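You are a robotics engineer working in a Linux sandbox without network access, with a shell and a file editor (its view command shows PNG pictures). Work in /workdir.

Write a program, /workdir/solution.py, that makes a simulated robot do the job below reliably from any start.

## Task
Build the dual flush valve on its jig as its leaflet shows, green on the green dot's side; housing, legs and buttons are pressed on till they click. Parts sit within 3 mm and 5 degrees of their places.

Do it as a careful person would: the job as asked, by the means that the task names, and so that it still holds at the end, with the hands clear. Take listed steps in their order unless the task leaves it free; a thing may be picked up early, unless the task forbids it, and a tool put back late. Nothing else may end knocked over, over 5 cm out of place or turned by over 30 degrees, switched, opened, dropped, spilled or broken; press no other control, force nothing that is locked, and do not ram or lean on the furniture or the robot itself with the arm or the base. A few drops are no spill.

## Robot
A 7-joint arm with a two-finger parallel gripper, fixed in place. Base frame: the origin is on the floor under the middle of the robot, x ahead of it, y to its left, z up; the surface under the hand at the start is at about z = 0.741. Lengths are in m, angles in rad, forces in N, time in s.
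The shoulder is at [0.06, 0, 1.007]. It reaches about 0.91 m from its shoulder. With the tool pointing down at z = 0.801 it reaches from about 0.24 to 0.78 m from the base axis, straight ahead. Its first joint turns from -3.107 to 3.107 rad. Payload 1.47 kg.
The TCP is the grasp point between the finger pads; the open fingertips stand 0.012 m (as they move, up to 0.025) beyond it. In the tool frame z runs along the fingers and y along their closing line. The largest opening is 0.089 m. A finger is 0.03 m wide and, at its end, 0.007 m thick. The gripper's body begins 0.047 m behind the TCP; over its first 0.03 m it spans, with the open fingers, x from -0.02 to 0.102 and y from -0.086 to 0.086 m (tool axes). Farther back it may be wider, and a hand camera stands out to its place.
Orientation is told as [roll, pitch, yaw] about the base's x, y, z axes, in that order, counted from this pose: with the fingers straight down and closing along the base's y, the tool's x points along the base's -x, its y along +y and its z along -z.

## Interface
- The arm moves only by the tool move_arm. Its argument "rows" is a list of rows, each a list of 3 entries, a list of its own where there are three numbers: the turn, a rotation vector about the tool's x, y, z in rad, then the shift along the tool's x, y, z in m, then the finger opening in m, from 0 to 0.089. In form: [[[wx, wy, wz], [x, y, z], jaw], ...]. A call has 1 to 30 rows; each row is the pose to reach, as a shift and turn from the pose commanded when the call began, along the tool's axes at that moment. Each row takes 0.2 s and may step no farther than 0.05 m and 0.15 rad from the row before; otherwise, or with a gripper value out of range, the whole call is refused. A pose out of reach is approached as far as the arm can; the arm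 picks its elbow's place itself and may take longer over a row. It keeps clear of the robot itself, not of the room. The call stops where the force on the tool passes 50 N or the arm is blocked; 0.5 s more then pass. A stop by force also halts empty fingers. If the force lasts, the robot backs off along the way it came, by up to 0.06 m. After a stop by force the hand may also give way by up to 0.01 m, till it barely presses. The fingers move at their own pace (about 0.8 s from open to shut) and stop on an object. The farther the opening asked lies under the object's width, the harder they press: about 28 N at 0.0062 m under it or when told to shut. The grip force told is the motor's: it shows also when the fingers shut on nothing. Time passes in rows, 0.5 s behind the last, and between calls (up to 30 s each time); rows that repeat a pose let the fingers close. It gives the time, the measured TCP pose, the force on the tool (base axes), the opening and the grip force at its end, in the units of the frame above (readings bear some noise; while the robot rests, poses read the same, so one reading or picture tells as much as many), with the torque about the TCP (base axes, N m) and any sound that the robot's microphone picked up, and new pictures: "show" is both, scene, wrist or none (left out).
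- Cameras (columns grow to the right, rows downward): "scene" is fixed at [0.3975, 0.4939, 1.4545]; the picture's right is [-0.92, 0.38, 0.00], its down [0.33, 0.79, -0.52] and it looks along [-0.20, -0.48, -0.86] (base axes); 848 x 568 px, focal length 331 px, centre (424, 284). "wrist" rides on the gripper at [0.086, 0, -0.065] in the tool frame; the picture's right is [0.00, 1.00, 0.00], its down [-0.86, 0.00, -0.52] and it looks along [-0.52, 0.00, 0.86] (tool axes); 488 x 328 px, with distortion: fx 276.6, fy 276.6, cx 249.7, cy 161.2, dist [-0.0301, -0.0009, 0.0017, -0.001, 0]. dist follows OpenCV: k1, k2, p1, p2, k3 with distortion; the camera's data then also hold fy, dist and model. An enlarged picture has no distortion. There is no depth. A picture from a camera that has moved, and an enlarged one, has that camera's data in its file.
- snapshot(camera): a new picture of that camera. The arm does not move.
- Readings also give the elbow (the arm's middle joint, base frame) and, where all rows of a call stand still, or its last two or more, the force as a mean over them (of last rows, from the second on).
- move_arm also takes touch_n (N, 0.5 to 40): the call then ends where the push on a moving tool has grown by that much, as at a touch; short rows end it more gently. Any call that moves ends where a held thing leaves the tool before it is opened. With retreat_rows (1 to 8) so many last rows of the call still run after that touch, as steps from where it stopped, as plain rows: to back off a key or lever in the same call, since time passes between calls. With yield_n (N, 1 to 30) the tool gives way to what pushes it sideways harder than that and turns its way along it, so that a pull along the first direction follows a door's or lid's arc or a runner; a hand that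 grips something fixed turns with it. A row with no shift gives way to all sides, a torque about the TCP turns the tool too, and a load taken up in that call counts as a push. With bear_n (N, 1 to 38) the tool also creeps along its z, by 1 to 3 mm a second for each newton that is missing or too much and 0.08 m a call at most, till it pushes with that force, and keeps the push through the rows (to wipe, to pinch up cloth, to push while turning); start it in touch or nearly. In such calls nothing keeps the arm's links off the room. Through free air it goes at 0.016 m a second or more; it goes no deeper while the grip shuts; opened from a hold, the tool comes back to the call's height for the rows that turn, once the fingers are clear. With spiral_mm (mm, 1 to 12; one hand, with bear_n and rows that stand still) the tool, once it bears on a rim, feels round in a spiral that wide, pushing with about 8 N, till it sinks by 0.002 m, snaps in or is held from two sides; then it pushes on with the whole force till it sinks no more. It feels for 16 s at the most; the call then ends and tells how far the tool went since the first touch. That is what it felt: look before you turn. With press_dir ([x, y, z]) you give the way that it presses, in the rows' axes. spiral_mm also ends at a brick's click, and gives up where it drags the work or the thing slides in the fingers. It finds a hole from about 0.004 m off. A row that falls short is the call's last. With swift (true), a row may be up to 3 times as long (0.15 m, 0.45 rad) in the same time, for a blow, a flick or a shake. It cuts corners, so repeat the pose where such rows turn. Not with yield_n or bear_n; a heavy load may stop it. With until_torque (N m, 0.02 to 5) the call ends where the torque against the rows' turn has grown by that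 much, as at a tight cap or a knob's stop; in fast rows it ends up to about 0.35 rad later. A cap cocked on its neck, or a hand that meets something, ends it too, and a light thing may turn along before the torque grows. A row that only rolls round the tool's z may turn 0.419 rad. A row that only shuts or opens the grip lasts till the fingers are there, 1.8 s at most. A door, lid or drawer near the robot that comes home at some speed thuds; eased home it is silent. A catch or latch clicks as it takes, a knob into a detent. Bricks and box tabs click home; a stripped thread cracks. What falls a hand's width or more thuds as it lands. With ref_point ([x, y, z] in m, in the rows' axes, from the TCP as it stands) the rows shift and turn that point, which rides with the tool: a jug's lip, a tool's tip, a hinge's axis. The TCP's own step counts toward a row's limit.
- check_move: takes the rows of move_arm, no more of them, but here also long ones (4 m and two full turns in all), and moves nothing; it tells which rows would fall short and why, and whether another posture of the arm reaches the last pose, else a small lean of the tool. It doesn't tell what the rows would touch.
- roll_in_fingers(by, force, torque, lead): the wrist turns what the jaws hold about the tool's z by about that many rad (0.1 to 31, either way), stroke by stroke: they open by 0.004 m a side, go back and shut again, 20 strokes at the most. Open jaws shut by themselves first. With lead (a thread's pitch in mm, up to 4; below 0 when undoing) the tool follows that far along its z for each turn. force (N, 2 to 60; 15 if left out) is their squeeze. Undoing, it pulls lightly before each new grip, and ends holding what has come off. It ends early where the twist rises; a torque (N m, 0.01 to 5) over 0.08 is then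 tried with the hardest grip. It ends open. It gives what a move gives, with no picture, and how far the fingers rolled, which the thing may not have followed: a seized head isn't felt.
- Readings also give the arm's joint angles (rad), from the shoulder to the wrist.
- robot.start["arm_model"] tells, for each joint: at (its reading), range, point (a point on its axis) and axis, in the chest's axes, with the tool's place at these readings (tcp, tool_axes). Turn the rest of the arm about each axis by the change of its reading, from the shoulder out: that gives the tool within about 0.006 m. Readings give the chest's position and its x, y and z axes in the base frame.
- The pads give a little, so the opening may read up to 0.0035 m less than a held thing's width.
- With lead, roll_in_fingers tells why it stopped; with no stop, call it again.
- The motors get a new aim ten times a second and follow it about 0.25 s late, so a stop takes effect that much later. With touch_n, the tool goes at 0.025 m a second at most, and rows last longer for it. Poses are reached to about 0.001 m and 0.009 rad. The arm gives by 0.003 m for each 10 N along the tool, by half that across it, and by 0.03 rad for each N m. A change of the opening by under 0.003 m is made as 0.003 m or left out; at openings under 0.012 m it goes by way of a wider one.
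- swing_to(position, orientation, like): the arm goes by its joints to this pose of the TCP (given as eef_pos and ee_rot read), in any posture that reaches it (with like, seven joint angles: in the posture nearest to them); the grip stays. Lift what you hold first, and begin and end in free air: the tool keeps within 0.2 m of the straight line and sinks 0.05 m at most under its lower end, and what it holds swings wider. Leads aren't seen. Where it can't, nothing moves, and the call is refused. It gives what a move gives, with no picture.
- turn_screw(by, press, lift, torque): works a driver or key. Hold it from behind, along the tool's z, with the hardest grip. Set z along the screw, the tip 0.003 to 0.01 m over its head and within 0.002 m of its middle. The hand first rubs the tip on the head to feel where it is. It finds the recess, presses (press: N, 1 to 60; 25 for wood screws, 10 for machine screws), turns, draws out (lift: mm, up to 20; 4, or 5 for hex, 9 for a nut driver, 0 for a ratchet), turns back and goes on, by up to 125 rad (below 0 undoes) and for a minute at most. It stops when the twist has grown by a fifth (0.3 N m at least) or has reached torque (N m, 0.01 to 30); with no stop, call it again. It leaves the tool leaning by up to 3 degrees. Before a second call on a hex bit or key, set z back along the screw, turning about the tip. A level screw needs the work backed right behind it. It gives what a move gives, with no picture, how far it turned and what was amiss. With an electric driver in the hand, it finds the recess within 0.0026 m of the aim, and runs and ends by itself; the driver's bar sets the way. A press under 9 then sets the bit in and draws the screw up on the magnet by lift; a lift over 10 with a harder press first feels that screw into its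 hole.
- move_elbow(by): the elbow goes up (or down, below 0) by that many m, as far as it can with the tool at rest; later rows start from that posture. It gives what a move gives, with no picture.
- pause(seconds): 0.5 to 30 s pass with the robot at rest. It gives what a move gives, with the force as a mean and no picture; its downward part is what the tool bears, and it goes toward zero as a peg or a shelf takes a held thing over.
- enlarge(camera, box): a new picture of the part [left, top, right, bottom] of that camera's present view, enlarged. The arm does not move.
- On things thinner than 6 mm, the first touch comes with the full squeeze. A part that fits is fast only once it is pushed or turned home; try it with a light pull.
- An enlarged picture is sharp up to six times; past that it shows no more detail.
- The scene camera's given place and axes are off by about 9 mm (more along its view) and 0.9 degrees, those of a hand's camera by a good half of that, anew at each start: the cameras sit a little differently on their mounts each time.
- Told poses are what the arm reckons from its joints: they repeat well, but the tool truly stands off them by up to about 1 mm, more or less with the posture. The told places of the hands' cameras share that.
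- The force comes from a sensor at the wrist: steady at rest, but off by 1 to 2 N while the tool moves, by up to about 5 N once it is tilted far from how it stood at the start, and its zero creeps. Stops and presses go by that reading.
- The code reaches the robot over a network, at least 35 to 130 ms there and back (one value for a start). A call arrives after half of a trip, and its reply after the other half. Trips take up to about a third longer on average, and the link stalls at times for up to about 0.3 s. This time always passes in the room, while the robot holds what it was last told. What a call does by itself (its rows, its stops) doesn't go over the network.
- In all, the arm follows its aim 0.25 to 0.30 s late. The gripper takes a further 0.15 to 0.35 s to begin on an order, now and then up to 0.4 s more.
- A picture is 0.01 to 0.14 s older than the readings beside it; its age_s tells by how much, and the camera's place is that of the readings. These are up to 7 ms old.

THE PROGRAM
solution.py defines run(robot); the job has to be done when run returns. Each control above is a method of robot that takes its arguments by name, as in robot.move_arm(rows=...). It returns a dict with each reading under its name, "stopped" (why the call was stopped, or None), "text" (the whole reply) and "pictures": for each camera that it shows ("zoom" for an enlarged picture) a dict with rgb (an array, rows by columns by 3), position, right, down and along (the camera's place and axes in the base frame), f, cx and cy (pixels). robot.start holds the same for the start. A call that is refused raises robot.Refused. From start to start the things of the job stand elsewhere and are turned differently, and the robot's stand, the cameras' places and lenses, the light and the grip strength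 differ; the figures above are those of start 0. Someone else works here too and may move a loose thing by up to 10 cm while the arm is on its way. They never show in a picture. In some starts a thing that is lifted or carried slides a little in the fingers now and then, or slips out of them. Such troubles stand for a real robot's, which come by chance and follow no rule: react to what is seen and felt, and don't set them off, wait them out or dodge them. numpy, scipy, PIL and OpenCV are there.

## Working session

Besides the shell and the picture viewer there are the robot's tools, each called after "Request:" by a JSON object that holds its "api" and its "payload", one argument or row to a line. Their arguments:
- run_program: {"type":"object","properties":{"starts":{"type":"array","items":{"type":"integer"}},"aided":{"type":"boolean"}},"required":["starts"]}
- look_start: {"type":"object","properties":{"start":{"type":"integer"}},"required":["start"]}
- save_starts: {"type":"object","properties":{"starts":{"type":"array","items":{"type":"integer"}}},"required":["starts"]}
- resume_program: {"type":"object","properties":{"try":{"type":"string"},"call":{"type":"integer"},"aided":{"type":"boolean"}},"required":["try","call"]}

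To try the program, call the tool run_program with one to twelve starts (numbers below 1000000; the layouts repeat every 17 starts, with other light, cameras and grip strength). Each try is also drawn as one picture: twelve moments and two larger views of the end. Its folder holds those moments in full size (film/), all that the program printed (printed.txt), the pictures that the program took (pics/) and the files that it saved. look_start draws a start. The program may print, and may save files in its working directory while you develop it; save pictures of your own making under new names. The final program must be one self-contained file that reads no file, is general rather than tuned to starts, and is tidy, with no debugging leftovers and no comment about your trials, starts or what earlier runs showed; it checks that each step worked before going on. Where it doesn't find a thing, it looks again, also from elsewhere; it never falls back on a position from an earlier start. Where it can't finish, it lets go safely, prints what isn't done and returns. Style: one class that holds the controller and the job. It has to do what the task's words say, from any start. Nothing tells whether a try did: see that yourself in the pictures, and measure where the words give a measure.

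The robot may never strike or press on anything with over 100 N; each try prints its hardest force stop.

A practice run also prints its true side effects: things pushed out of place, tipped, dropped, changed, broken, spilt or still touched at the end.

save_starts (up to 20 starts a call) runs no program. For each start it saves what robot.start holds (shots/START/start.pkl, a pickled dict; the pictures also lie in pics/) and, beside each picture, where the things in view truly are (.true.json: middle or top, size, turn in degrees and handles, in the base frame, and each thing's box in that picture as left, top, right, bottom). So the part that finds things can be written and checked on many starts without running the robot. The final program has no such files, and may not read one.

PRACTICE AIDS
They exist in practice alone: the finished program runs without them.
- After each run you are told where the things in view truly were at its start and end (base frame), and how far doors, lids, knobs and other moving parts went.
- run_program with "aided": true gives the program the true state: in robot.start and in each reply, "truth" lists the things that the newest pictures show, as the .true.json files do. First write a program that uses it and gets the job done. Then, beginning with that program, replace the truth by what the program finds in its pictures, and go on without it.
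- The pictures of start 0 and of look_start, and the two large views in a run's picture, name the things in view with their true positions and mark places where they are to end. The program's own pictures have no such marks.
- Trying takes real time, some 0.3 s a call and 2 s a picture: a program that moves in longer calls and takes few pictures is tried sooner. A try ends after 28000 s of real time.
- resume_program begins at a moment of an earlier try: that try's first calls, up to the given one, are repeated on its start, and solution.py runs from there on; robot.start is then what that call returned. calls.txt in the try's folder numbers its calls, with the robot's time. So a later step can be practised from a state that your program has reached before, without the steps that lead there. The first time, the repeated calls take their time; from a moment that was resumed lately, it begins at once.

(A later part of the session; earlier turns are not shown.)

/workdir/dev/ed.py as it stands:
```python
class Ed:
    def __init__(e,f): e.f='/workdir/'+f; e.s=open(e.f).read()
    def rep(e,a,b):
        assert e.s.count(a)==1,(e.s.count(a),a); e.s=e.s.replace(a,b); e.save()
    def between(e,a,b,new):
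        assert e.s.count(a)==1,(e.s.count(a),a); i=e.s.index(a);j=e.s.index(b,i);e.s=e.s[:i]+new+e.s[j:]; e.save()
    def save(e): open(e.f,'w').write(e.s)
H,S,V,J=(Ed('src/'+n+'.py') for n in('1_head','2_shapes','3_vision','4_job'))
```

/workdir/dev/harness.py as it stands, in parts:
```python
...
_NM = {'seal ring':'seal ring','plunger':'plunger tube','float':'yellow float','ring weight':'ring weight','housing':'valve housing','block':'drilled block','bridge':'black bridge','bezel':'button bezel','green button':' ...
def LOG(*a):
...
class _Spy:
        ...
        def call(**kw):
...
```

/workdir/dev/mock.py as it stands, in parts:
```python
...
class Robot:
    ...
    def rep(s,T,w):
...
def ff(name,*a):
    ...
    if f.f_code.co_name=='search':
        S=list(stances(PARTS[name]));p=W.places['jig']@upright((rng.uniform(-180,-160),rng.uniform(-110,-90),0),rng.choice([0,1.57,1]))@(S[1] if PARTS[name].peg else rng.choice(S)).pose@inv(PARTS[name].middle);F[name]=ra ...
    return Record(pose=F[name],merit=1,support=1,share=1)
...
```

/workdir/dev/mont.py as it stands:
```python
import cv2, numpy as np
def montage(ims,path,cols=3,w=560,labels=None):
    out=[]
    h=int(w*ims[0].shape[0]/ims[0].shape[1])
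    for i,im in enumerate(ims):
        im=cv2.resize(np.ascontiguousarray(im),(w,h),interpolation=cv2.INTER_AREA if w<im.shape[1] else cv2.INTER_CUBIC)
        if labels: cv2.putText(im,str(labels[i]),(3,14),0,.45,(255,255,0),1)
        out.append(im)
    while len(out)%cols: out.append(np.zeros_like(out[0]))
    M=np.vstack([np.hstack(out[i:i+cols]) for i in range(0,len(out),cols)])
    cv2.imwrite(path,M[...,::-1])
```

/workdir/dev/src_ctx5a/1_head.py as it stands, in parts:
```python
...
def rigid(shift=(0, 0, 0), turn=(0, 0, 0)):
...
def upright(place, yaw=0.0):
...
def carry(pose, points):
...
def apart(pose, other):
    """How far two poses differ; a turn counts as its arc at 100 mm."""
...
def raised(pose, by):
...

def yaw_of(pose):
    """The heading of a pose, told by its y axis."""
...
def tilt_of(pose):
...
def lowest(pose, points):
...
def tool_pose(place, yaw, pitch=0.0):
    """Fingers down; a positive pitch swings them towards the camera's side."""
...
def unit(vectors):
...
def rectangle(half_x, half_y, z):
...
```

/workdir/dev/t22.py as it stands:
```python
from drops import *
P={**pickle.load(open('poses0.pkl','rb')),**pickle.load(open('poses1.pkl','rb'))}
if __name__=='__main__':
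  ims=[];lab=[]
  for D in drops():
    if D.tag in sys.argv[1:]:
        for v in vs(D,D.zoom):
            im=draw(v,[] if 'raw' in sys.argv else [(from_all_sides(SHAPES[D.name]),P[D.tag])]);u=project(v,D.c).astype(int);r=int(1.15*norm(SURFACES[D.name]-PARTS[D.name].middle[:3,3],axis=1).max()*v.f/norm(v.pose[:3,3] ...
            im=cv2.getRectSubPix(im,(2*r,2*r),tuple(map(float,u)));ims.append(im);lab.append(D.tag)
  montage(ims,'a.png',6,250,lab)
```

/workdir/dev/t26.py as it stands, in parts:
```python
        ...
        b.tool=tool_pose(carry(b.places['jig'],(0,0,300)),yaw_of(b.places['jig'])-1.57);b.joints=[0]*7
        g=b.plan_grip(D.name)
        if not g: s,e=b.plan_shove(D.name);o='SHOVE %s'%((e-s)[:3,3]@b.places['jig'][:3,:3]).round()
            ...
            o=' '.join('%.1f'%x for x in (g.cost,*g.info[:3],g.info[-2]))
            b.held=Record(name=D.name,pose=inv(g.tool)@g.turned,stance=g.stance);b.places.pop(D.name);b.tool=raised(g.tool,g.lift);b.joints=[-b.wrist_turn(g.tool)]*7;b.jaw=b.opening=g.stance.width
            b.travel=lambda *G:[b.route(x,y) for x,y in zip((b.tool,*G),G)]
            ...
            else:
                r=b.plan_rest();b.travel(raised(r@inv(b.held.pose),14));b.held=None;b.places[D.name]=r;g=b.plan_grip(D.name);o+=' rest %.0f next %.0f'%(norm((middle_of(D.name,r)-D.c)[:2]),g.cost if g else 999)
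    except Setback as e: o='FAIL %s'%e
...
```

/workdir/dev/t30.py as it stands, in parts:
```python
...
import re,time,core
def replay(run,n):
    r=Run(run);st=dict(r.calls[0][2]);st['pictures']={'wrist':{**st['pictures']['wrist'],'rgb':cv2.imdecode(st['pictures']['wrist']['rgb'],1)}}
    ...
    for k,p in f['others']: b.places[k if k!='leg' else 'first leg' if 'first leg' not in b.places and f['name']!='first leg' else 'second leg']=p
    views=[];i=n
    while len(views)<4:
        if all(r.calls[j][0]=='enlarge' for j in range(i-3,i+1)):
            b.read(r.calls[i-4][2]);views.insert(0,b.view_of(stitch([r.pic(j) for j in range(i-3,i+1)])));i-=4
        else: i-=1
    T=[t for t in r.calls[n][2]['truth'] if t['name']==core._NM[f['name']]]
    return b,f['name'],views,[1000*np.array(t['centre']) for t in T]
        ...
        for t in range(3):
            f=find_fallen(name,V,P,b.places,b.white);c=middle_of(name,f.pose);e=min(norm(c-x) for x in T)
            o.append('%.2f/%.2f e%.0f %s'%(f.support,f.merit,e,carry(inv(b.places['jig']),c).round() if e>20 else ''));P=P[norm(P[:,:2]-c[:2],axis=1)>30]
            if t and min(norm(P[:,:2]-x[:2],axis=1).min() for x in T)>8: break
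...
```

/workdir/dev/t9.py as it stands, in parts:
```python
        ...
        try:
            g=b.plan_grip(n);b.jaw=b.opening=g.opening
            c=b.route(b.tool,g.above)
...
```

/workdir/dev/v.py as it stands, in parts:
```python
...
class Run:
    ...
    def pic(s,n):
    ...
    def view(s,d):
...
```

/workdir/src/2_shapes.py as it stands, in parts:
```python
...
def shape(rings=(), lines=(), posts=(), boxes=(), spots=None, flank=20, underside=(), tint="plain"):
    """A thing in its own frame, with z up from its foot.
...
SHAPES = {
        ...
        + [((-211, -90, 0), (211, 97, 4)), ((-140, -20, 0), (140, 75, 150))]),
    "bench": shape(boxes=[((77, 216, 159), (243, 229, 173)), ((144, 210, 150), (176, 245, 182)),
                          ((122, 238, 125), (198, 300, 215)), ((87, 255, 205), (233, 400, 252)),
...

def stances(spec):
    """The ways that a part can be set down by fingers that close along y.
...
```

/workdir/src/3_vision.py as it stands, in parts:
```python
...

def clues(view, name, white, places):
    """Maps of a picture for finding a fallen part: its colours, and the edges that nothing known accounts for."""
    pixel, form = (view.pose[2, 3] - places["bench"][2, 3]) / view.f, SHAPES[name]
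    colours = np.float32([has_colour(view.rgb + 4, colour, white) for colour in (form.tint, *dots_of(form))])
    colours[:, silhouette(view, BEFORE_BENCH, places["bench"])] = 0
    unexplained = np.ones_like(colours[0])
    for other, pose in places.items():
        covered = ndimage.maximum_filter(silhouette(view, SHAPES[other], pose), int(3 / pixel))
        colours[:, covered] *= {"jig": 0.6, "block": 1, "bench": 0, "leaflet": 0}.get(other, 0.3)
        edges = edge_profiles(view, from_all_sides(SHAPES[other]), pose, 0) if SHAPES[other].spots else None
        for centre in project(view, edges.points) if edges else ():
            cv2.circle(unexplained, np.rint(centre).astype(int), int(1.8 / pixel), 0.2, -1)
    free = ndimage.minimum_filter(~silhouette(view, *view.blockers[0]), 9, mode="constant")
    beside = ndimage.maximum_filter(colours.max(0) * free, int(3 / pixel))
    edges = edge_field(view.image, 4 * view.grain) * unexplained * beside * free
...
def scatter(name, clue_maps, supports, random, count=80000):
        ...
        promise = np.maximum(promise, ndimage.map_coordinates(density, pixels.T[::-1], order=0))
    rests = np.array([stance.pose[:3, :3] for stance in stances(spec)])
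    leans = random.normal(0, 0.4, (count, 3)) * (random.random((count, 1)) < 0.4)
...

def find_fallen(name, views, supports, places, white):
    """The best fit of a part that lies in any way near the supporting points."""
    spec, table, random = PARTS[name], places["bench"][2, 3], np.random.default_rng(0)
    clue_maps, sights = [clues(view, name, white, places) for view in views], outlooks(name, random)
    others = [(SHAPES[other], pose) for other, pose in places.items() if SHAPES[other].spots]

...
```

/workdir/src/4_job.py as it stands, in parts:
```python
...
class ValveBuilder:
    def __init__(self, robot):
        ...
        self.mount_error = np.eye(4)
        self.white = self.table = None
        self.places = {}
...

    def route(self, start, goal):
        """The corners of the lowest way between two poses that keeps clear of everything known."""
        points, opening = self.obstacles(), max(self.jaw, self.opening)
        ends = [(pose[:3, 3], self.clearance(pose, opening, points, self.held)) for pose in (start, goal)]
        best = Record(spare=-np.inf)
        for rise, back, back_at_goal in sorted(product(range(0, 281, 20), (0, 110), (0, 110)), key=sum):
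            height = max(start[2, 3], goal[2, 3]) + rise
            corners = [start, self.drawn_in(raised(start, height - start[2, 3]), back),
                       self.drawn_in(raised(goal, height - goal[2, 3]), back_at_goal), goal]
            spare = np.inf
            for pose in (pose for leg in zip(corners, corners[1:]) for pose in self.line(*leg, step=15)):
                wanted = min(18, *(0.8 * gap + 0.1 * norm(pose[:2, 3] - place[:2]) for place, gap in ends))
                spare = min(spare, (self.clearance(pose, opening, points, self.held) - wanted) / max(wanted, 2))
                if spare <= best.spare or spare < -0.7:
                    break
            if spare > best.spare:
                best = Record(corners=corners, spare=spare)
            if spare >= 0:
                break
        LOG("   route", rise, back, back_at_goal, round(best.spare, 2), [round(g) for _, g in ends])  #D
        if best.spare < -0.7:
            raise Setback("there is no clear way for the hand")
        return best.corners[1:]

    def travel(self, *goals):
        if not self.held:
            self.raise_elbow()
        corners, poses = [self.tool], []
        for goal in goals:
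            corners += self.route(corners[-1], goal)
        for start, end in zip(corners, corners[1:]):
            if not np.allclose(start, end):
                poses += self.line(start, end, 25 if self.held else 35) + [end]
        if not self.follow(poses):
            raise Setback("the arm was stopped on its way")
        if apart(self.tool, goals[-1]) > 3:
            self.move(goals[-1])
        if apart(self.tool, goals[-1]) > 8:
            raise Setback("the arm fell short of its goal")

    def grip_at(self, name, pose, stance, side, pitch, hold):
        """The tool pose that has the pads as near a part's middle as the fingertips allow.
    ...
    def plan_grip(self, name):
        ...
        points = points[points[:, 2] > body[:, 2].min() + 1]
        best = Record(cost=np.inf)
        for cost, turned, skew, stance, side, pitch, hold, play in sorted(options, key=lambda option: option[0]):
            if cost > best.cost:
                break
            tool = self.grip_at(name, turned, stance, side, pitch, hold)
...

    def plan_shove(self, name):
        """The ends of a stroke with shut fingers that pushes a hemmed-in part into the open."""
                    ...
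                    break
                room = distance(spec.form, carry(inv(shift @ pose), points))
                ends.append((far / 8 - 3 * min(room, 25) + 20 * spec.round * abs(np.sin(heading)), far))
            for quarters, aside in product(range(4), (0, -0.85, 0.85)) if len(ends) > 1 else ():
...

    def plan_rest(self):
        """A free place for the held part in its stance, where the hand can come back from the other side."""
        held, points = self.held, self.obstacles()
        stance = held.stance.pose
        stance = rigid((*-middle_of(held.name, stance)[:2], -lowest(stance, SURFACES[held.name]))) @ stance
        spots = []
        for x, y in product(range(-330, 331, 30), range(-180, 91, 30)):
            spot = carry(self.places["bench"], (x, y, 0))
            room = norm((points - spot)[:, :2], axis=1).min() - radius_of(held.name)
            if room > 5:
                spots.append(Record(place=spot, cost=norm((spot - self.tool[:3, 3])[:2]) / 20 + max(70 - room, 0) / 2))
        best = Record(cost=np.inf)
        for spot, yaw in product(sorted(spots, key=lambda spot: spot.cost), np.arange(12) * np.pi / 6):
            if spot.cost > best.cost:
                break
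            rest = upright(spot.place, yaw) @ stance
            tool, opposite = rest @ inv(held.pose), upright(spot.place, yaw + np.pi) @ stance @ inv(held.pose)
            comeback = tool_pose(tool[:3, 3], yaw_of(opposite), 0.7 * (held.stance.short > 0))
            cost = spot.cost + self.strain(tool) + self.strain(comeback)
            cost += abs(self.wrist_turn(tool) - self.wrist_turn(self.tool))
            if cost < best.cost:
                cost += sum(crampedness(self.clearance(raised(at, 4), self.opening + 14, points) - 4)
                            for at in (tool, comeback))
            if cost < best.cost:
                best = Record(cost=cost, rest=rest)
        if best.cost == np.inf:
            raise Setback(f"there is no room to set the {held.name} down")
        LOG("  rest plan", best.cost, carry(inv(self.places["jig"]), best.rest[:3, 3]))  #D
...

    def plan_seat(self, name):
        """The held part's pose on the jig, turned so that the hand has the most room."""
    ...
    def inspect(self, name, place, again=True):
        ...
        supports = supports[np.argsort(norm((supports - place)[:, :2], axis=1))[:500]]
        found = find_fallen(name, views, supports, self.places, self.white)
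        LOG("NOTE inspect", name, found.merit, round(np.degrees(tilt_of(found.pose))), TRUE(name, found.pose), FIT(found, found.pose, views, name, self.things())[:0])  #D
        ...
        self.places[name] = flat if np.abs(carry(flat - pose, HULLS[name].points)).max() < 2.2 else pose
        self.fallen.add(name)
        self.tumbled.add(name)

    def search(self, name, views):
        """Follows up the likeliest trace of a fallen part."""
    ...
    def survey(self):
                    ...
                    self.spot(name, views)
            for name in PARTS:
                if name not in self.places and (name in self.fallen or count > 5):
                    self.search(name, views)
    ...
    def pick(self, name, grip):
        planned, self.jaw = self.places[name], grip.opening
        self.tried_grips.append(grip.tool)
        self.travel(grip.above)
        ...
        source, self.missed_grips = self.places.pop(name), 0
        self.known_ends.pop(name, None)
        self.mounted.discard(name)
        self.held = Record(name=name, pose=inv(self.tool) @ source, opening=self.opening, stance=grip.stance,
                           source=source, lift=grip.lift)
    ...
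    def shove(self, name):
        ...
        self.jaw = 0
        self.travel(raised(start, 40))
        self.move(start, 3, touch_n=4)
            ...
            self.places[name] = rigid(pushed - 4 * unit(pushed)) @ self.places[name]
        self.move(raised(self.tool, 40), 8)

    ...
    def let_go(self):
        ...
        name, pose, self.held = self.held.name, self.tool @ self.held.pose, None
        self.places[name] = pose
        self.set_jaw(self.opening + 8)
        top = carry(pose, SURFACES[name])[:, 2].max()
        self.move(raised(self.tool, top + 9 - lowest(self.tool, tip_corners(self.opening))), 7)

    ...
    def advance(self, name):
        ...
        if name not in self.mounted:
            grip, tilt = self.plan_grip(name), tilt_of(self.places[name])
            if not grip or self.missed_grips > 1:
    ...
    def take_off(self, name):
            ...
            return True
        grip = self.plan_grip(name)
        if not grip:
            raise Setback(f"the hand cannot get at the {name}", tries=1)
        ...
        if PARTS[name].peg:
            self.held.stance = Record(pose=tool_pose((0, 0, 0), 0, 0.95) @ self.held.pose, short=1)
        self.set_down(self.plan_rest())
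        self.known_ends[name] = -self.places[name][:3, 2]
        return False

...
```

View /workdir/dev/a.png

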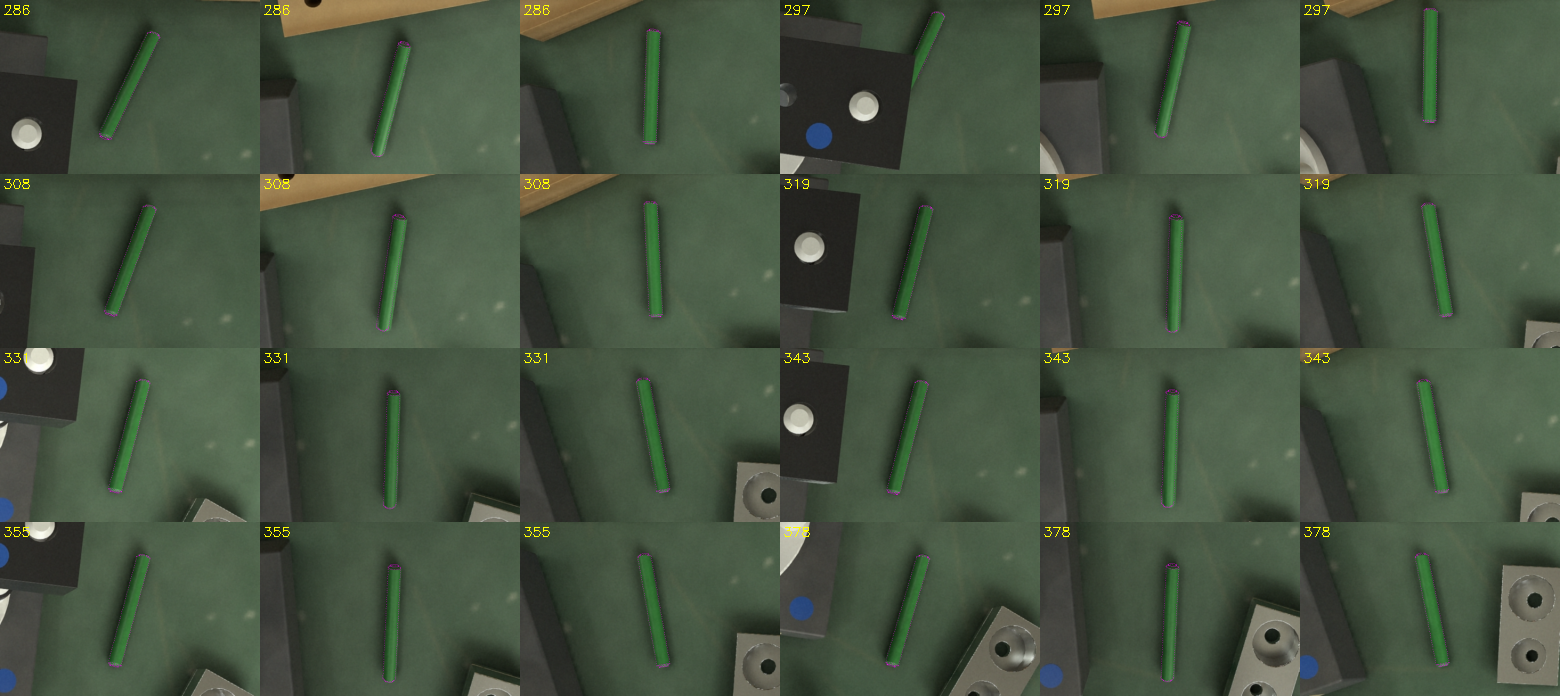

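```bash
cd /workdir/dev && python3 - <<'E'
from ed import *
S.rep('''    "bench": shape(boxes=[((77, 216, 159), (243, 229, 173)), ((144, 210, 150), (176, 245, 182)),''',
      '''    "bench": shape(boxes=[((73, 212, 155), (247, 233, 177)), ((144, 208, 150), (176, 245, 182)),''')
S.between('def stances(spec):','\n\n\n','''def stances(name):
    """The ways that a part can be set down by fingers that close along y.

    Each comes with the width to grip, the length along x, and the quarter turns that it is short of upright.
    """
    spec = PARTS[name]
    turns = list(product((0, 1), range(4)))
    for on_side, quarters in [(0, 0), (0, 1), (0, 3)] if spec.peg else turns[:5] if spec.round else turns:
        pose = rigid(turn=(0, quarters * np.pi / 2, 0)) @ rigid(turn=(on_side * np.pi / 2, 0, 0))
        yield Record(pose=pose, width=spec.top if on_side else spec.width, rolls=on_side and spec.round,
                     length=np.ptp(carry(pose, SURFACES[name])[:, 0]),
                     short=1 if quarters % 2 or on_side and spec.round else 2 if quarters or on_side else 0)''')
V.rep('for stance in stances(spec)])','for stance in stances(name)])')
J.between('    def route(self, start, goal):','    def travel(self','''    def route(self, start, goal):
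        """The corners of the lowest way between two poses that keeps clear of everything known."""
        points, opening = self.obstacles(), max(self.jaw, self.opening)
        ends = [(pose[:3, 3], self.clearance(pose, opening, points, self.held)) for pose in (start, goal)]

        def exits(pose, height):
            """Ways up from a pose, with their costs: straight, slanting towards the robot, or backing out first."""
            over, backed = raised(pose, height - pose[2, 3]), pose @ rigid((0, 0, -90))
            yield 0, [self.drawn_in(over)]
            yield 110, [self.drawn_in(over, 110)]
            if pose[2, 2] > -0.97 and self.overreach(backed) < 0:
                yield 130, [backed, self.drawn_in(raised(backed, max(height - backed[2, 3], 0)))]

        def spare_room(pose):
            wanted = min(18, *(max(0.8 * gap + 0.1 * norm(pose[:2, 3] - place[:2]),
                                   min(0.15 * norm(pose[:3, 3] - place), 1.5)) for place, gap in ends))
            return (self.clearance(pose, opening, points, self.held) - wanted) / max(wanted, 1.5)

        level = max(start[2, 3], goal[2, 3])
        ways = [(rise + cost + goal_cost, [start, *up, *down[::-1], goal]) for rise in range(0, 281, 20)
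                for (cost, up), (goal_cost, down) in product(exits(start, level + rise), exits(goal, level + rise))]
        best = Record(spare=-0.7, corners=None)
        for _, corners in sorted(ways, key=lambda way: way[0]):
            spare = np.inf
            for pose in (pose for leg in zip(corners, corners[1:]) for pose in self.line(*leg, step=12)):
                spare = min(spare, spare_room(pose))
                if spare <= best.spare:
                    break
            else:
                best = Record(corners=corners, spare=spare)
                best.cost = _  #D
            if best.spare >= 0:
                break
        LOG("   route", getattr(best, "cost", -1), 0, 0, round(best.spare, 2), [round(g) for _, g in ends])  #D
        if not best.corners:
            raise Setback("there is no clear way for the hand")
        return best.corners[1:]

''')
J.between('    def grip_at(self','    def plan_shove(self','''    def grip_at(self, name, way, hold, along):
        """The tool pose that has the pads as near a part's middle, or along from it, as the fingertips allow.

        They stay clear of what the part lies on now, and by hold above its foot once it is in its stance.
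        Gives None if the pads would then miss the part.
        """
        spec, pose, stance = PARTS[name], way.turned, way.stance
        tip, tips = fingertip(stance.width), tip_corners(stance.width)
        core = carry(stance.pose, np.linspace((0, 0, 1), (0, 0, spec.top - 1), 100)) + (along, 0, 0)
        tool, foot = rigid(core.mean(0)) @ way.hand @ rigid((0, 0, 15 - tip)), lowest(stance.pose, SURFACES[name])
        tool = raised(tool, max(foot + hold - lowest(tool, tips), 0))
        if lowest(tool, HAND_CORNERS) < foot + 8:
            return None
        tool = pose @ inv(stance.pose) @ tool
        tool = raised(tool, max(max(lowest(pose, SURFACES[name]), self.table) + 0.7 - lowest(tool, tips), 0))
        x, _, z = carry(inv(tool) @ pose @ inv(stance.pose), core).T
        on_pads = np.minimum(tip - z, 15 - np.abs(x)).max() > 1.2
        snug = distance(hand_shape(stance.width + 2), carry(inv(tool) @ pose, SURFACES[name])) > 0
        return tool if on_pads and snug else None

    def grip_ways(self, name, pose):
        """The ways to turn the hand to a part, each with the part's stance and the hand's pose to it, and a cost.

        Far, cramped or fallen parts call for a leaning hand. An oblong part may be gripped askew: it then
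        turns into line as the fingers close.
        """
        spec, standing = PARTS[name], tilt_of(pose) < 0.1
        either_end = spec.reversible and not standing and name not in self.known_ends
        ends = [pose, turned_over(spec, pose)] if either_end else [pose]
        spins = np.arange(-12, 12) if spec.round else np.arange(-3, 4) if standing else np.zeros(1)
        hands = [(pitch, tool_pose((0, 0, 0), side, pitch)) for side in (0, np.pi) for pitch in np.arange(-9, 10) / 8.93]
        wanted = [stance for stance in stances(name) if not (standing and stance.short)]
        for end, spin, stance in product(ends, spins * np.pi / 12, wanted):
            skew = 0 if spec.round else abs(spin)
            turned = end @ upright((0, 0, 0), spin + np.arctan2(end[2, 1], end[2, 0]) * (spec.round and not standing))
            upended = turned @ inv(stance.pose)
            for pitch, hand in hands:
                tool = upended @ hand
                if tool[2, 2] < -0.497 and not (stance.rolls and pitch):
                    leans = np.array([np.pi - tilt_of(tool), abs(pitch)])
                    cost = (8 * (leans + leans ** 2).sum() - 2.5 * pitch + 12 * skew + 30 * abs(tool[2, 1])
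                            + abs(abs(self.wrist_turn(tool)) - np.pi / 2) + 45 * stance.short)
                    yield Record(cost=cost, turned=turned, skew=skew, stance=stance, hand=hand)

    def plan_grip(self, name, pose, limit=np.inf):
        """How a part is best gripped to be set upright, nearer to upright or in the open, if under a cost limit."""
        spec, standing, options = PARTS[name], tilt_of(pose) < 0.1, []
        lift = spec.stroke + 10 if name in self.mounted else 26 if spec.peg and standing else 8
        holds = [spec.hold] if standing else spec.hold - np.array([15, 27, 39]) if spec.peg else [1.5]
        for way in self.grip_ways(name, pose):
            shifts = way.stance.length * np.array([0, -0.2, 0.2, -0.4, 0.4] if way.stance.length > 60 else [0])
            for (rank, hold), along, play in product(enumerate([1] if way.stance.short else holds), shifts, (14, 6)):
                options.append((way.cost + 2 * rank + abs(along) / 2 + (14 - play) / 4, way, hold, along, play))
        body, points, others = carry(pose, SURFACES[name]), self.obstacles(name), self.things(name)
        points = points[(points[:, 2] > body[:, 2].min() + 1) & (norm(points - body.mean(0), axis=1) < 480)]
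        best = None
        for cost, way, hold, along, play in sorted(options, key=lambda option: option[0]):
            if cost >= limit:
                break
            opening = (way.stance.width + 32 * np.sin(way.skew)) / np.cos(way.skew) + play
            tool = None if opening > 89 or way.skew and along else self.grip_at(name, way, hold, along)
            if tool is None or cost + self.strain(tool) >= limit or self.overreach(raised(tool, lift)) > 0:
                continue
            gap = self.clearance(tool, opening, points)
            if way.skew:
                gap = min(gap, distance(spec.form, carry(inv(way.turned), points)))
            if cost + crampedness(gap) >= limit:
                continue
            eye = (tool @ self.camera)[:3, 3]
            cost += sum(12 * (apart(tool, tried) < 40) for tried in self.tried_grips)
            cost += 15 * np.any([hidden(*thing, body[::5], eye, -1) for thing in others], 0).mean()
            rise = body[:, 2].max() + 14 - lowest(tool, tip_corners(way.stance.width))
            for way_out in (0, 0, rise), rise * tool[:3, 2] / tool[2, 2]:
                path = self.line(tool, rigid(way_out) @ tool, 6)
                room = min(gap, *(self.clearance(at, opening, points) for at in [raised(tool, lift), *path[::-2]]))
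                total = cost + crampedness(room) + max(self.strain(tool), self.strain(path[-1]))
                if total < limit and min(distance(hand_shape(opening), carry(inv(at), body)) for at in path) > 1:
                    limit = total - 0.5
                    best = Record(cost=total, tool=tool, above=path[-1], lift=lift, opening=opening, turned=way.turned,
                                  stance=way.stance)
                    best.info = (np.arcsin(way.hand[2, 0]), self.wrist_turn(tool), room, way.skew, play, norm(way_out[:2]), along, way.stance.short, np.pi - tilt_of(tool))  #D
        return best

''')
J.rep('''                room = distance(spec.form, carry(inv(shift @ pose), points))
''','''                hands = [shift @ tool_pose(lane[:3, 3] + (0, 0, 27), bearing + side) for side in (0, np.pi)]
                room = min(distance(spec.form, carry(inv(shift @ pose), points)),
                           15 + max(self.clearance(hand, spec.width + 6, points) for hand in hands))
''')
J.rep('''        best = Record(cost=np.inf)
        for heading in np.arange(16) * np.pi / 8:
            lane, ends = upright((*middle_of(name, pose)[:2], foot), np.arctan2(axis[1], axis[0]) + heading), []
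''','''        bearing, best = np.arctan2(axis[1], axis[0]), Record(cost=np.inf)
        for heading in np.arange(16) * np.pi / 8:
            lane, ends = upright((*middle_of(name, pose)[:2], foot), bearing + heading), []
''')
J.between('    def plan_rest(self):','    def plan_seat(self','''    def plan_rest(self):
        """A free place for the held part in its stance, turned so that it can be gripped well there."""
        name, stance, points = self.held.name, self.held.stance.pose, self.obstacles()
        stance = rigid((*-middle_of(name, stance)[:2], -lowest(stance, SURFACES[name]))) @ stance
        spots = carry(self.places["bench"], list(product(range(-330, 331, 30), range(-180, 91, 30), [0])))
        rooms = np.array([norm((points - spot)[:, :2], axis=1).min() for spot in spots]) - radius_of(name)
        costs = norm((spots - self.tool[:3, 3])[:, :2], axis=1) / 20 + np.maximum(70 - rooms, 0) / 2
        costs[rooms < 5], options = np.inf, []
        while costs.min() < np.inf and len(options) < 30:
            spot = spots[costs.argmin()]
            for rest in (upright(spot, yaw) @ stance for yaw in np.arange(12) * np.pi / 6):
                tool = rest @ inv(self.held.pose)
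                cost = (costs.min() + self.strain(tool) + abs(self.wrist_turn(tool) - self.wrist_turn(self.tool))
                        + crampedness(self.clearance(raised(tool, 4), self.opening + 14, points) - 4))
                options += [Record(cost=cost, rest=rest)] if cost < np.inf else []
            costs[norm(spots - spot, axis=1) < 80] = np.inf
        best = Record(cost=np.inf)
        for option in sorted(options, key=lambda option: option.cost):
            if option.cost < best.cost:
                grip = self.plan_grip(name, laid_flat(name, option.rest, self.table), best.cost - option.cost)
                best = Record(cost=option.cost + grip.cost, rest=option.rest) if grip else best
        if best.cost == np.inf:
            raise Setback(f"there is no room to set the {name} down")
        LOG("  rest plan", best.cost, carry(inv(self.places["jig"]), best.rest[:3, 3]))  #D
        return best.rest

''')
J.rep('''            grip, tilt = self.plan_grip(name), tilt_of(self.places[name])''','''            grip, tilt = self.plan_grip(name, self.places[name]), tilt_of(self.places[name])''')
J.rep('''        grip = self.plan_grip(name)
''','''        grip = self.plan_grip(name, self.places[name])
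''')
J.rep('''        planned, self.jaw = self.places[name], grip.opening
''','''        LOG("  grip plan", np.array([grip.cost, *grip.info]))  #D
        planned, self.jaw = self.places[name], grip.opening
''')
J.rep('''        self.known_ends.pop(name, None)
        self.mounted.discard(name)''','''        self.mounted.discard(name)''')
J.rep('''            self.fallen.add(name)
            seat = self.places["jig"] @ PARTS[name].seat
''','''            self.fallen.add(name)
            self.known_ends.pop(name, None)
            seat = self.places["jig"] @ PARTS[name].seat
''')
J.rep('''        self.places[name] = pose
        self.set_jaw(self.opening + 8)''','''        self.places[name] = pose
        if name in self.known_ends:
            self.known_ends[name] = pose[:3, 2]
        self.set_jaw(self.opening + 8)''')
J.rep('''            self.held.stance = Record(pose=tool_pose((0, 0, 0), 0, 0.95) @ self.held.pose, short=1)
        self.set_down(self.plan_rest())
        self.known_ends[name] = -self.places[name][:3, 2]
''','''            self.known_ends[name] = (0, 0, -1)
            self.held.pose, self.held.source = (turned_over(PARTS[name], at) for at in (self.held.pose, self.held.source))
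            self.held.stance = tool_pose((0, 0, 0), 0, 0.95) @ self.held.pose
        self.set_down(self.plan_rest())
''')
J.rep('self.held.name, self.held.stance.pose, self.obstacles()','self.held.name, self.held.stance, self.obstacles()')
J.rep('opening=self.opening, stance=grip.stance,','opening=self.opening, stance=grip.stance.pose,')
# clutter
V.rep('''def clues(view, name, white, places):
    """Maps of a picture for finding a fallen part: its colours, and the edges that nothing known accounts for."""
    pixel, form = (view.pose[2, 3] - places["bench"][2, 3]) / view.f, SHAPES[name]
    colours = np.float32([has_colour(view.rgb + 4, colour, white) for colour in (form.tint, *dots_of(form))])
''','''def clutter(view, colour, white, outset):
    """Where in a picture the bench had a colour already at the outset, leaving aside the parts that stood on it."""
    corners = np.array(rectangle(100, 100, outset.places["bench"][2, 3]))[:, 0] + (*view.pose[:2, 3], 0)
    tinted, seen = 0, 0.2
    for old in outset.views:
        bodies = old.blockers + [(SHAPES[name], pose) for name, pose in outset.places.items() if SHAPES[name].spots]
        free = ~ndimage.maximum_filter(np.any([silhouette(old, *body) for body in bodies], axis=0), 9)
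        tint = ndimage.maximum_filter(has_colour(old.rgb + 4, colour, white), 5) & free
        warp = cv2.getPerspectiveTransform(*(np.float32(project(camera, corners)) for camera in (old, view)))
        tint, free = (cv2.warpPerspective(np.float32(mask), warp, view.rgb.shape[1::-1]) for mask in (tint, free))
        tinted, seen = tinted + tint, seen + free
    return np.minimum(1.5 * tinted / seen, 1)


def clues(view, name, white, places, outset):
    """Maps of a picture for finding a fallen part: its colours, and the edges that nothing known accounts for."""
    pixel, form = (view.pose[2, 3] - places["bench"][2, 3]) / view.f, SHAPES[name]
    colours = np.float32([has_colour(view.rgb + 4, colour, white) * (1 - 0.75 * clutter(view, colour, white, outset))
                          for colour in (form.tint, *dots_of(form))])
''')
V.rep('def find_fallen(name, views, supports, places, white):','def find_fallen(name, views, supports, places, white, outset):')
V.rep('clues(view, name, white, places) for view','clues(view, name, white, places, outset) for view')
J.s=J.s.replace('find_fallen(name, views, supports, self.places, self.white)','find_fallen(name, views, supports, self.places, self.white, self.outset)');J.save()
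J.rep('self.white = self.table = None','self.white = self.table = self.outset = None')
J.rep('''            for name in PARTS:
                if name not in self.places and (name in self.fallen or count > 5):''','''            self.outset = self.outset or Record(views=views[:], places=dict(self.places))
            for name in PARTS:
                if name not in self.places and (name in self.fallen or count > 5):''')
import re
s=open('exp4.py').read();s=re.sub(r"        for j in range\(8\):\n.*\n","",s);open('exp4.py','w').write(s)
for f in('t9.py','t26.py'):
    s=open(f).read();s=s.replace('b.plan_grip(n)','b.plan_grip(n,b.places[n])').replace('b.plan_grip(D.name)','b.plan_grip(D.name,b.places[D.name])').replace('stance=g.stance)','stance=g.stance.pose)').replace('b.places[D.name]=r;','b.places[D.name]=laid_flat(D.name,r,b.table);');open(f,'w').write(s)
s=open('mock.py').read();s=s.replace('stances(PARTS[name])','stances(name)');open('mock.py','w').write(s)
s=open('t30.py').read()
s=s.replace('''    views=[];i=n
    while len(views)<4:
        if all(r.calls[j][0]=='enlarge' for j in range(i-3,i+1)):
            b.read(r.calls[i-4][2]);views.insert(0,b.view_of(stitch([r.pic(j) for j in range(i-3,i+1)])));i-=4
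        else: i-=1
''','''    def ovs(i,k):
      views=[]
      while len(views)<k:
        if all(r.calls[j][0]=='enlarge' for j in range(i-3,i+1)):
            b.read(r.calls[i-4][2]);views.insert(0,b.view_of(stitch([r.pic(j) for j in range(i-3,i+1)])));i-=4
        else: i-=1
      return views
    b.outset=Record(views=ovs(r.fits[0]['n']-1,3),places=places_of(r.fits[0]));views=ovs(n,4);b.run=r
''').replace("b.places,b.white)","b.places,b.white,b.outset)").replace("def replay(run,n):","""def places_of(f):
    P={f['name']:f['pose']}
    for k,p in f['others']: P[k if k!='leg' else 'first leg' if 'first leg' not in P else 'second leg']=p
    return P
def replay(run,n):""")
open('t30.py','w').write(s)
E
cat > t32.py <<'E'
# planner on inspected poses of runs: t32.py RUN:call ...
from t30 import *
core.LOG=lambda *a: a[0]=="   route" and a[4]<0 and print(*a)
for a in sys.argv[1:]:
    run,n=a.split(':');r=Run(run);f=[f for f in r.fits if f['n']==int(n)][-1];name=f['name'];spec=PARTS[name]
    st=dict(r.calls[0][2]);st['pictures']={'wrist':{**st['pictures']['wrist'],'rgb':cv2.imdecode(st['pictures']['wrist']['rgb'],1)}}
    b=ValveBuilder(Record(start=st));b.places=places_of(f);b.table=b.places['jig'][2,3];b.read(r.calls[int(n)-1][2]);b.places[name]=laid_flat(name,f['pose'],b.table)
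    b.travel=lambda *G:[b.route(x,y) for x,y in zip((b.tool,*G),G)]
    try:
      for k in range(3):
        t0=time.time();g=b.plan_grip(name,b.places[name])
        if not g: s,e=b.plan_shove(name);print(a,'SHOVE',((e-s)[:3,3]@b.places['jig'][:3,:3]).round(),'%.0fs'%(time.time()-t0));break
        print(a,name,np.array([g.cost,*g.info]).round(1),g.stance.width,'%.0fs'%(time.time()-t0),end=' ');t0=time.time()
        b.jaw=b.opening=g.opening;b.travel(g.above);tilt=tilt_of(b.places[name])
        b.held=Record(name=name,pose=inv(g.tool)@g.turned,stance=g.stance.pose);b.places.pop(name);b.tool=raised(g.tool,g.lift);b.joints=[-b.wrist_turn(g.tool)]*7;b.jaw=b.opening=g.stance.width
        if not g.stance.short and (spec.peg or tilt<.1): print('insert');break
        p=b.plan_rest();t=raised(p@inv(b.held.pose),14);b.travel(t);b.tool=raised(t,100);b.held=None;b.places[name]=laid_flat(name,p,b.table);print('rest',carry(inv(b.places['jig']),p[:3,3]).round(),'%.0fs'%(time.time()-t0))
    except Setback as e: print(a,'FAIL',e)
E
python3 t32.py 016_start23:219 016_start20:286 016_start25:440 016_start25:475 016_start32:366 015_start11:457 > /tmp/a.txt 2>&1 & python3 t30.py 016_start32:button 016_start25:button 016_start21:button; wait; cat /tmp/a.txt
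```

```text
016_start32 360 green button [156. 180.  14.] 0.48/0.58 e3  0.38/0.51 e274 [  5. -45.  53.]
016_start25 428 blue button [182. 192.   9.] 0.60/0.78 e2  0.37/0.53 e293 [ 15. -46.  51.]
016_start25 469 blue button [104. 224.   9.] 0.61/0.85 e2  0.71/0.64 e559 [ 400. -249.   16.]
016_start21 461 blue button [ 13. 275.  13.] 0.50/0.52 e785 [ 599. -249.   21.] 0.45/0.59 e700 [ 497. -232.   12.] 0.38/0.47 e736 [ 547. -232.   11.]
016_start23:219 FAIL the hand cannot get at the first leg
016_start20:286 green rod [46.3 -0.  -0.2 20.2  0.  14.   0.   0.   1.   0. ] 8 0s rest [366.  23.   4.] 5s
016_start20:286 green rod [21.   1.   1.7 15.4  0.  14.   0.   0.   0.   0.6] 8 0s insert
016_start25:440 FAIL the hand cannot get at the blue button
016_start25:475 FAIL the hand cannot get at the blue button
016_start32:366 green button [67.6 -0.4 -2.9 15.3  0.  14.   0.   0.   1.   0.4] 27 1s rest [282.  87.  14.] 4s
016_start32:366 green button [20.7  1.   1.6 15.5  0.  14.   0.   0.   0.   0.6] 27 0s rest [180.  90.   0.] 1s
016_start32:366 green button [ 0.1 -0.   1.5 26.   0.  14.   0.   0.   0.   0. ] 27 0s insert
015_start11:457 second leg [114.8   0.4  -0.5   1.5   0.    6.    0.  -47.2   1.    0.5] 14 4s rest [-112. -134.    9.] 2s
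015_start11:457 second leg [21.6  1.   1.8 12.6  0.  14.   0.   0.   0.   0.6] 14 0s insert
```

```bash
cd /workdir/dev && python3 v.py 016_start25 w500 c3 440 016_start23 219 016_start32 366
```

```text
(no output)
```

View /workdir/dev/a.png

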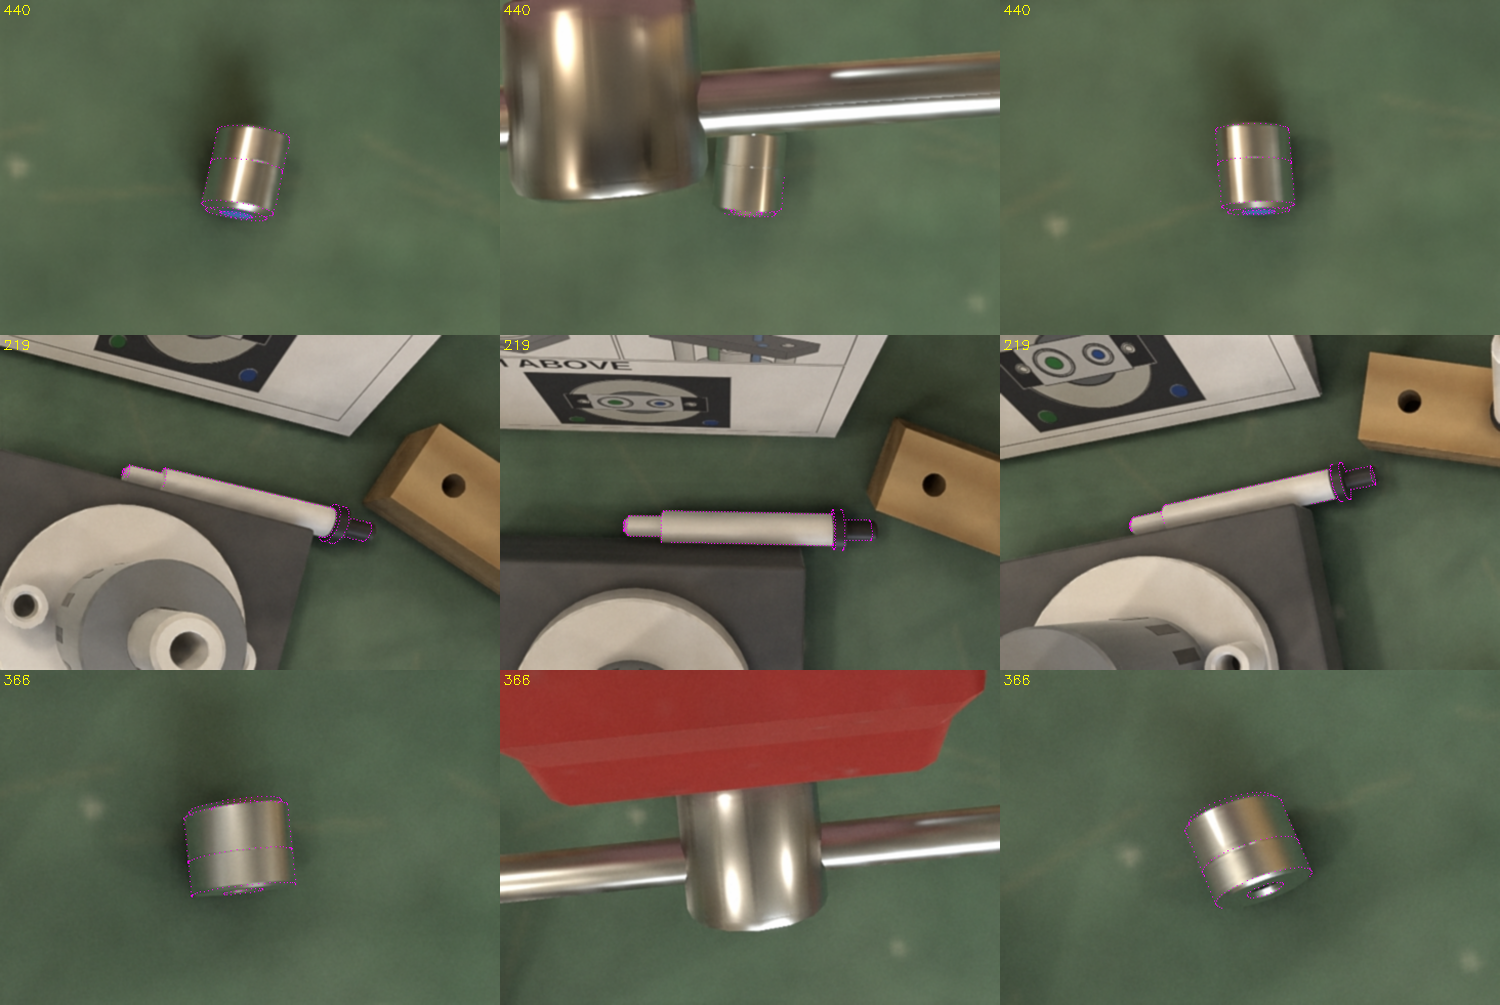

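```bash
cd /workdir/dev && python3 - <<'E'
from ed import *
V.rep('''    unexplained = np.ones_like(colours[0])
    for other, pose in places.items():
        covered = ndimage.maximum_filter(silhouette(view, SHAPES[other], pose), int(3 / pixel))
''','''    unexplained = np.ones_like(colours[0])
    free = ndimage.minimum_filter(~silhouette(view, *view.blockers[0]), 9, mode="constant")
    for other, pose in places.items():
        covered = ndimage.maximum_filter(silhouette(view, SHAPES[other], pose), int(3 / pixel))
        if other in ("bench", "leaflet"):
            free &= ~covered
            continue
''')
V.rep('''{"jig": 0.6, "block": 1, "bench": 0, "leaflet": 0}''','''{"jig": 0.6, "block": 1}''')
V.rep('''pose, 0) if SHAPES[other].spots else None
''','''pose, 0)
''')
V.rep('''    free = ndimage.minimum_filter(~silhouette(view, *view.blockers[0]), 9, mode="constant")
    beside''','''    beside''')
V.rep('''for other, pose in places.items() if SHAPES[other].spots]''','''for other, pose in places.items() if other != "leaflet"]''')
J.rep('range(-330, 331, 30)','range(-330, 301, 30)')
J.between('    def plan_shove(self, name):','    def plan_rest(self','''    def shove_length(self, name, lane, bearing, points):
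        """A cost and a length for pushing a part along a lane to where it and a hand above it have the most room."""
        spec, pose, ends = PARTS[name], self.places[name], [(np.inf, 0)]
        core = SURFACES[name][::3] - spec.middle[:3, 3]
        core = carry(pose @ spec.middle, core * (1 - 2 / np.abs(core).max(0)))
        for far in range(12, 145, 12):
            shift = rigid(far * lane[:3, 0])
            if carry(inv(self.places["bench"]) @ shift, core)[:, 1].min() < BENCH_EDGE + 15 or any(
                    distance(form, carry(inv(at) @ shift, core)) == 0 for form, at in self.things(name)):
                break
            hands = [shift @ tool_pose(lane[:3, 3] + (0, 0, 27), bearing + side) for side in (0, np.pi)]
            room = min(25, distance(spec.form, carry(inv(shift @ pose), points)),
                       10 + max(self.clearance(hand, spec.width + 6, points) for hand in hands))
            ends.append((abs(far - 24) / 8 - 3 * room, far))
        return min(ends)

    def plan_shove(self, name):
        """The ends of a stroke with shut fingers that pushes a hemmed-in part into the open."""
        spec, pose, points = PARTS[name], self.places[name], self.obstacles(name)
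        foot, fingers = max(lowest(pose, SURFACES[name]), self.table), surface(hand_shape(0))
        points = points[points[:, 2] > foot + 1]
        axis = pose[:3, 2 if spec.round or abs(pose[2, 0]) > 0.7 else 0]
        bearing, strokes = np.arctan2(axis[1], axis[0]), []
        for heading in np.arange(16) * np.pi / 8:
            lane = upright((*middle_of(name, pose)[:2], foot), bearing + heading)
            lane_cost, far = self.shove_length(name, lane, bearing, points)
            along, across, heights = carry(inv(lane) @ pose, SURFACES[name]).T
            for lean, quarters in product((0, 0.35, 0.7), range(4)):
                hand = rigid(turn=lean * (inv(lane) @ self.places["bench"])[:3, 0]) @ tool_pose(0, quarters * np.pi / 2)
                pusher = carry(hand, fingers)
                pusher = pusher[pusher[:, 2] < pusher[:, 2].min() + min(heights.max(), 20)]
                low, high, wide = pusher.min(0), pusher.max(0), np.ptp(pusher[:, 1]) / 2
                for aside in 0, -0.85 * wide, 0.85 * wide, 0.8 * across.min(), 0.8 * across.max():
                    rear = along[np.abs(across - aside) < wide + 2].min(initial=0)
                    start, end = (lane @ rigid((x - high[0], aside - low[1] - wide, 1.5 - low[2])) @ hand
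                                  for x in (rear - 4, rear + far))
                    cost = lane_cost + 20 * spec.round * abs(np.sin(heading)) + 0.6 * abs(aside) - wide / 2 + 30 * lean
                    strokes.append(Record(cost=cost, start=start, end=end))
        best = Record(cost=np.inf)
        for stroke in sorted(strokes, key=lambda stroke: stroke.cost):
            if stroke.cost >= best.cost:
                break
            corners = [backed(stroke.start, 40), stroke.start, stroke.end, backed(stroke.end, 40)]
            stroke.cost += max(map(self.strain, corners))
            stroke.cost += sum(25 * (apart(stroke.start, tried) < 40) for tried in self.tried_grips)
            if stroke.cost < best.cost and self.clearance(stroke.start, 0, points) > 1:
                path = corners + self.line(stroke.start, stroke.end, 12)
                stroke.cost += crampedness(min(self.clearance(at, 0, points) for at in path))
                best = stroke if stroke.cost < best.cost else best
        if best.cost == np.inf:
            raise Setback(f"the hand cannot get at the {name}", tries=3)
        LOG("NOTE shove", best.cost, (best.end - best.start)[:3, 3], np.pi - tilt_of(best.start))  #D
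        return best.start, best.end

''')
J.rep('''        self.travel(raised(start, 40))''','''        self.travel(backed(start, 40))''')
J.rep('''        self.move(raised(self.tool, 40), 8)''','''        self.move(backed(self.tool, 40), 8)''')
J.rep('''            over, backed = raised(pose, height - pose[2, 3]), pose @ rigid((0, 0, -90))''','''            over, back = raised(pose, height - pose[2, 3]), backed(pose, 90)''')
J.rep('''self.overreach(backed) < 0:
                yield 130, [backed, self.drawn_in(raised(backed, max(height - backed[2, 3], 0)))]''','''self.overreach(back) < 0:
                yield 130, [back, self.drawn_in(raised(back, max(height - back[2, 3], 0)))]''')
H.rep('''def yaw_of(pose):''','''def backed(tool, by):
    return tool @ rigid((0, 0, -by))


def yaw_of(pose):''')
E
cat > t33.py <<'E'
# replays inspections: t33.py RUN searchcall call...
from t30 import *
b,name,V,T=replay(sys.argv[1],int(sys.argv[2]));r=b.run
for n in sys.argv[3:]:
    f=[f for f in r.fits if f['n']==int(n)][-1];P=places_of(f);P.pop(f['name']);b.places=P;S=b.supports();V=[r.view(d) for d in f['views']]
    rays=[unit(v.pose[:3,:3]@np.r_[(np.array([244,163])-v.centre)/v.f,1]) for v in V];A=[np.eye(3)-np.outer(d,d) for d in rays];c=np.linalg.solve(sum(A),sum(a@v.pose[:3,3] for a,v in zip(A,V)))
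    g=find_fallen(f['name'],V,S[np.argsort(norm((S-c)[:,:2],axis=1))[:500]],P,b.white,b.outset)
    T=[1000*np.array(t['centre']) for m in range(int(n),0,-1) for t in r.calls[m][2].get('truth') or [] if t['name']==core._NM[f['name']]][:2]
    print(sys.argv[1],n,f['name'],'%.2f e%.0f'%(g.merit,min(norm(middle_of(f['name'],g.pose)-t) for t in T)),flush=True)
E
(python3 t32.py 016_start23:219 016_start25:440 016_start25:475; python3 t26.py | cut -c1-110 | grep -e SHOVE -e FAIL -e 999) > /tmp/a.txt 2>&1 & python3 t33.py 016_start32 360 366 382 395 407 427 457 503; python3 t33.py 016_start21 461 467 497 560;  python3 t33.py 015_start7 682 690 703; python3 t33.py 015_start1 451 457 478 500; wait; cat /tmp/a.txt
```

```text
016_start32 366 green button 0.99 e1
016_start32 382 green button 0.47 e558
016_start32 395 green button 0.60 e276
016_start32 407 green button 0.63 e596
016_start32 427 green button 0.55 e568
016_start32 457 green button 0.99 e1
016_start32 503 green button 0.50 e510
016_start21 467 blue button 0.46 e352
016_start21 497 blue button 0.67 e368
016_start21 560 blue button 0.71 e367
015_start7 690 blue button 0.68 e362
015_start7 703 blue button 0.65 e426
015_start1 457 blue button 1.09 e1
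015_start1 478 blue button 0.98 e1
015_start1 500 blue button 1.02 e1
016_start23:219 FAIL the hand cannot get at the first leg
016_start25:440 SHOVE [-28.   4.  -0.] 2s
016_start25:475 FAIL the hand cannot get at the blue button
bezel 1 180 3s 6 jig SHOVE [ 73. -22.  -0.]
blue button 10 90 2s 0 block SHOVE [ 31. -25.  -0.]
plunger 2 97 3s 6 leaflet SHOVE [-41. -64.  -0.]
blue rod 7 90 4s 3 block SHOVE [-12.  38.   0.]
```

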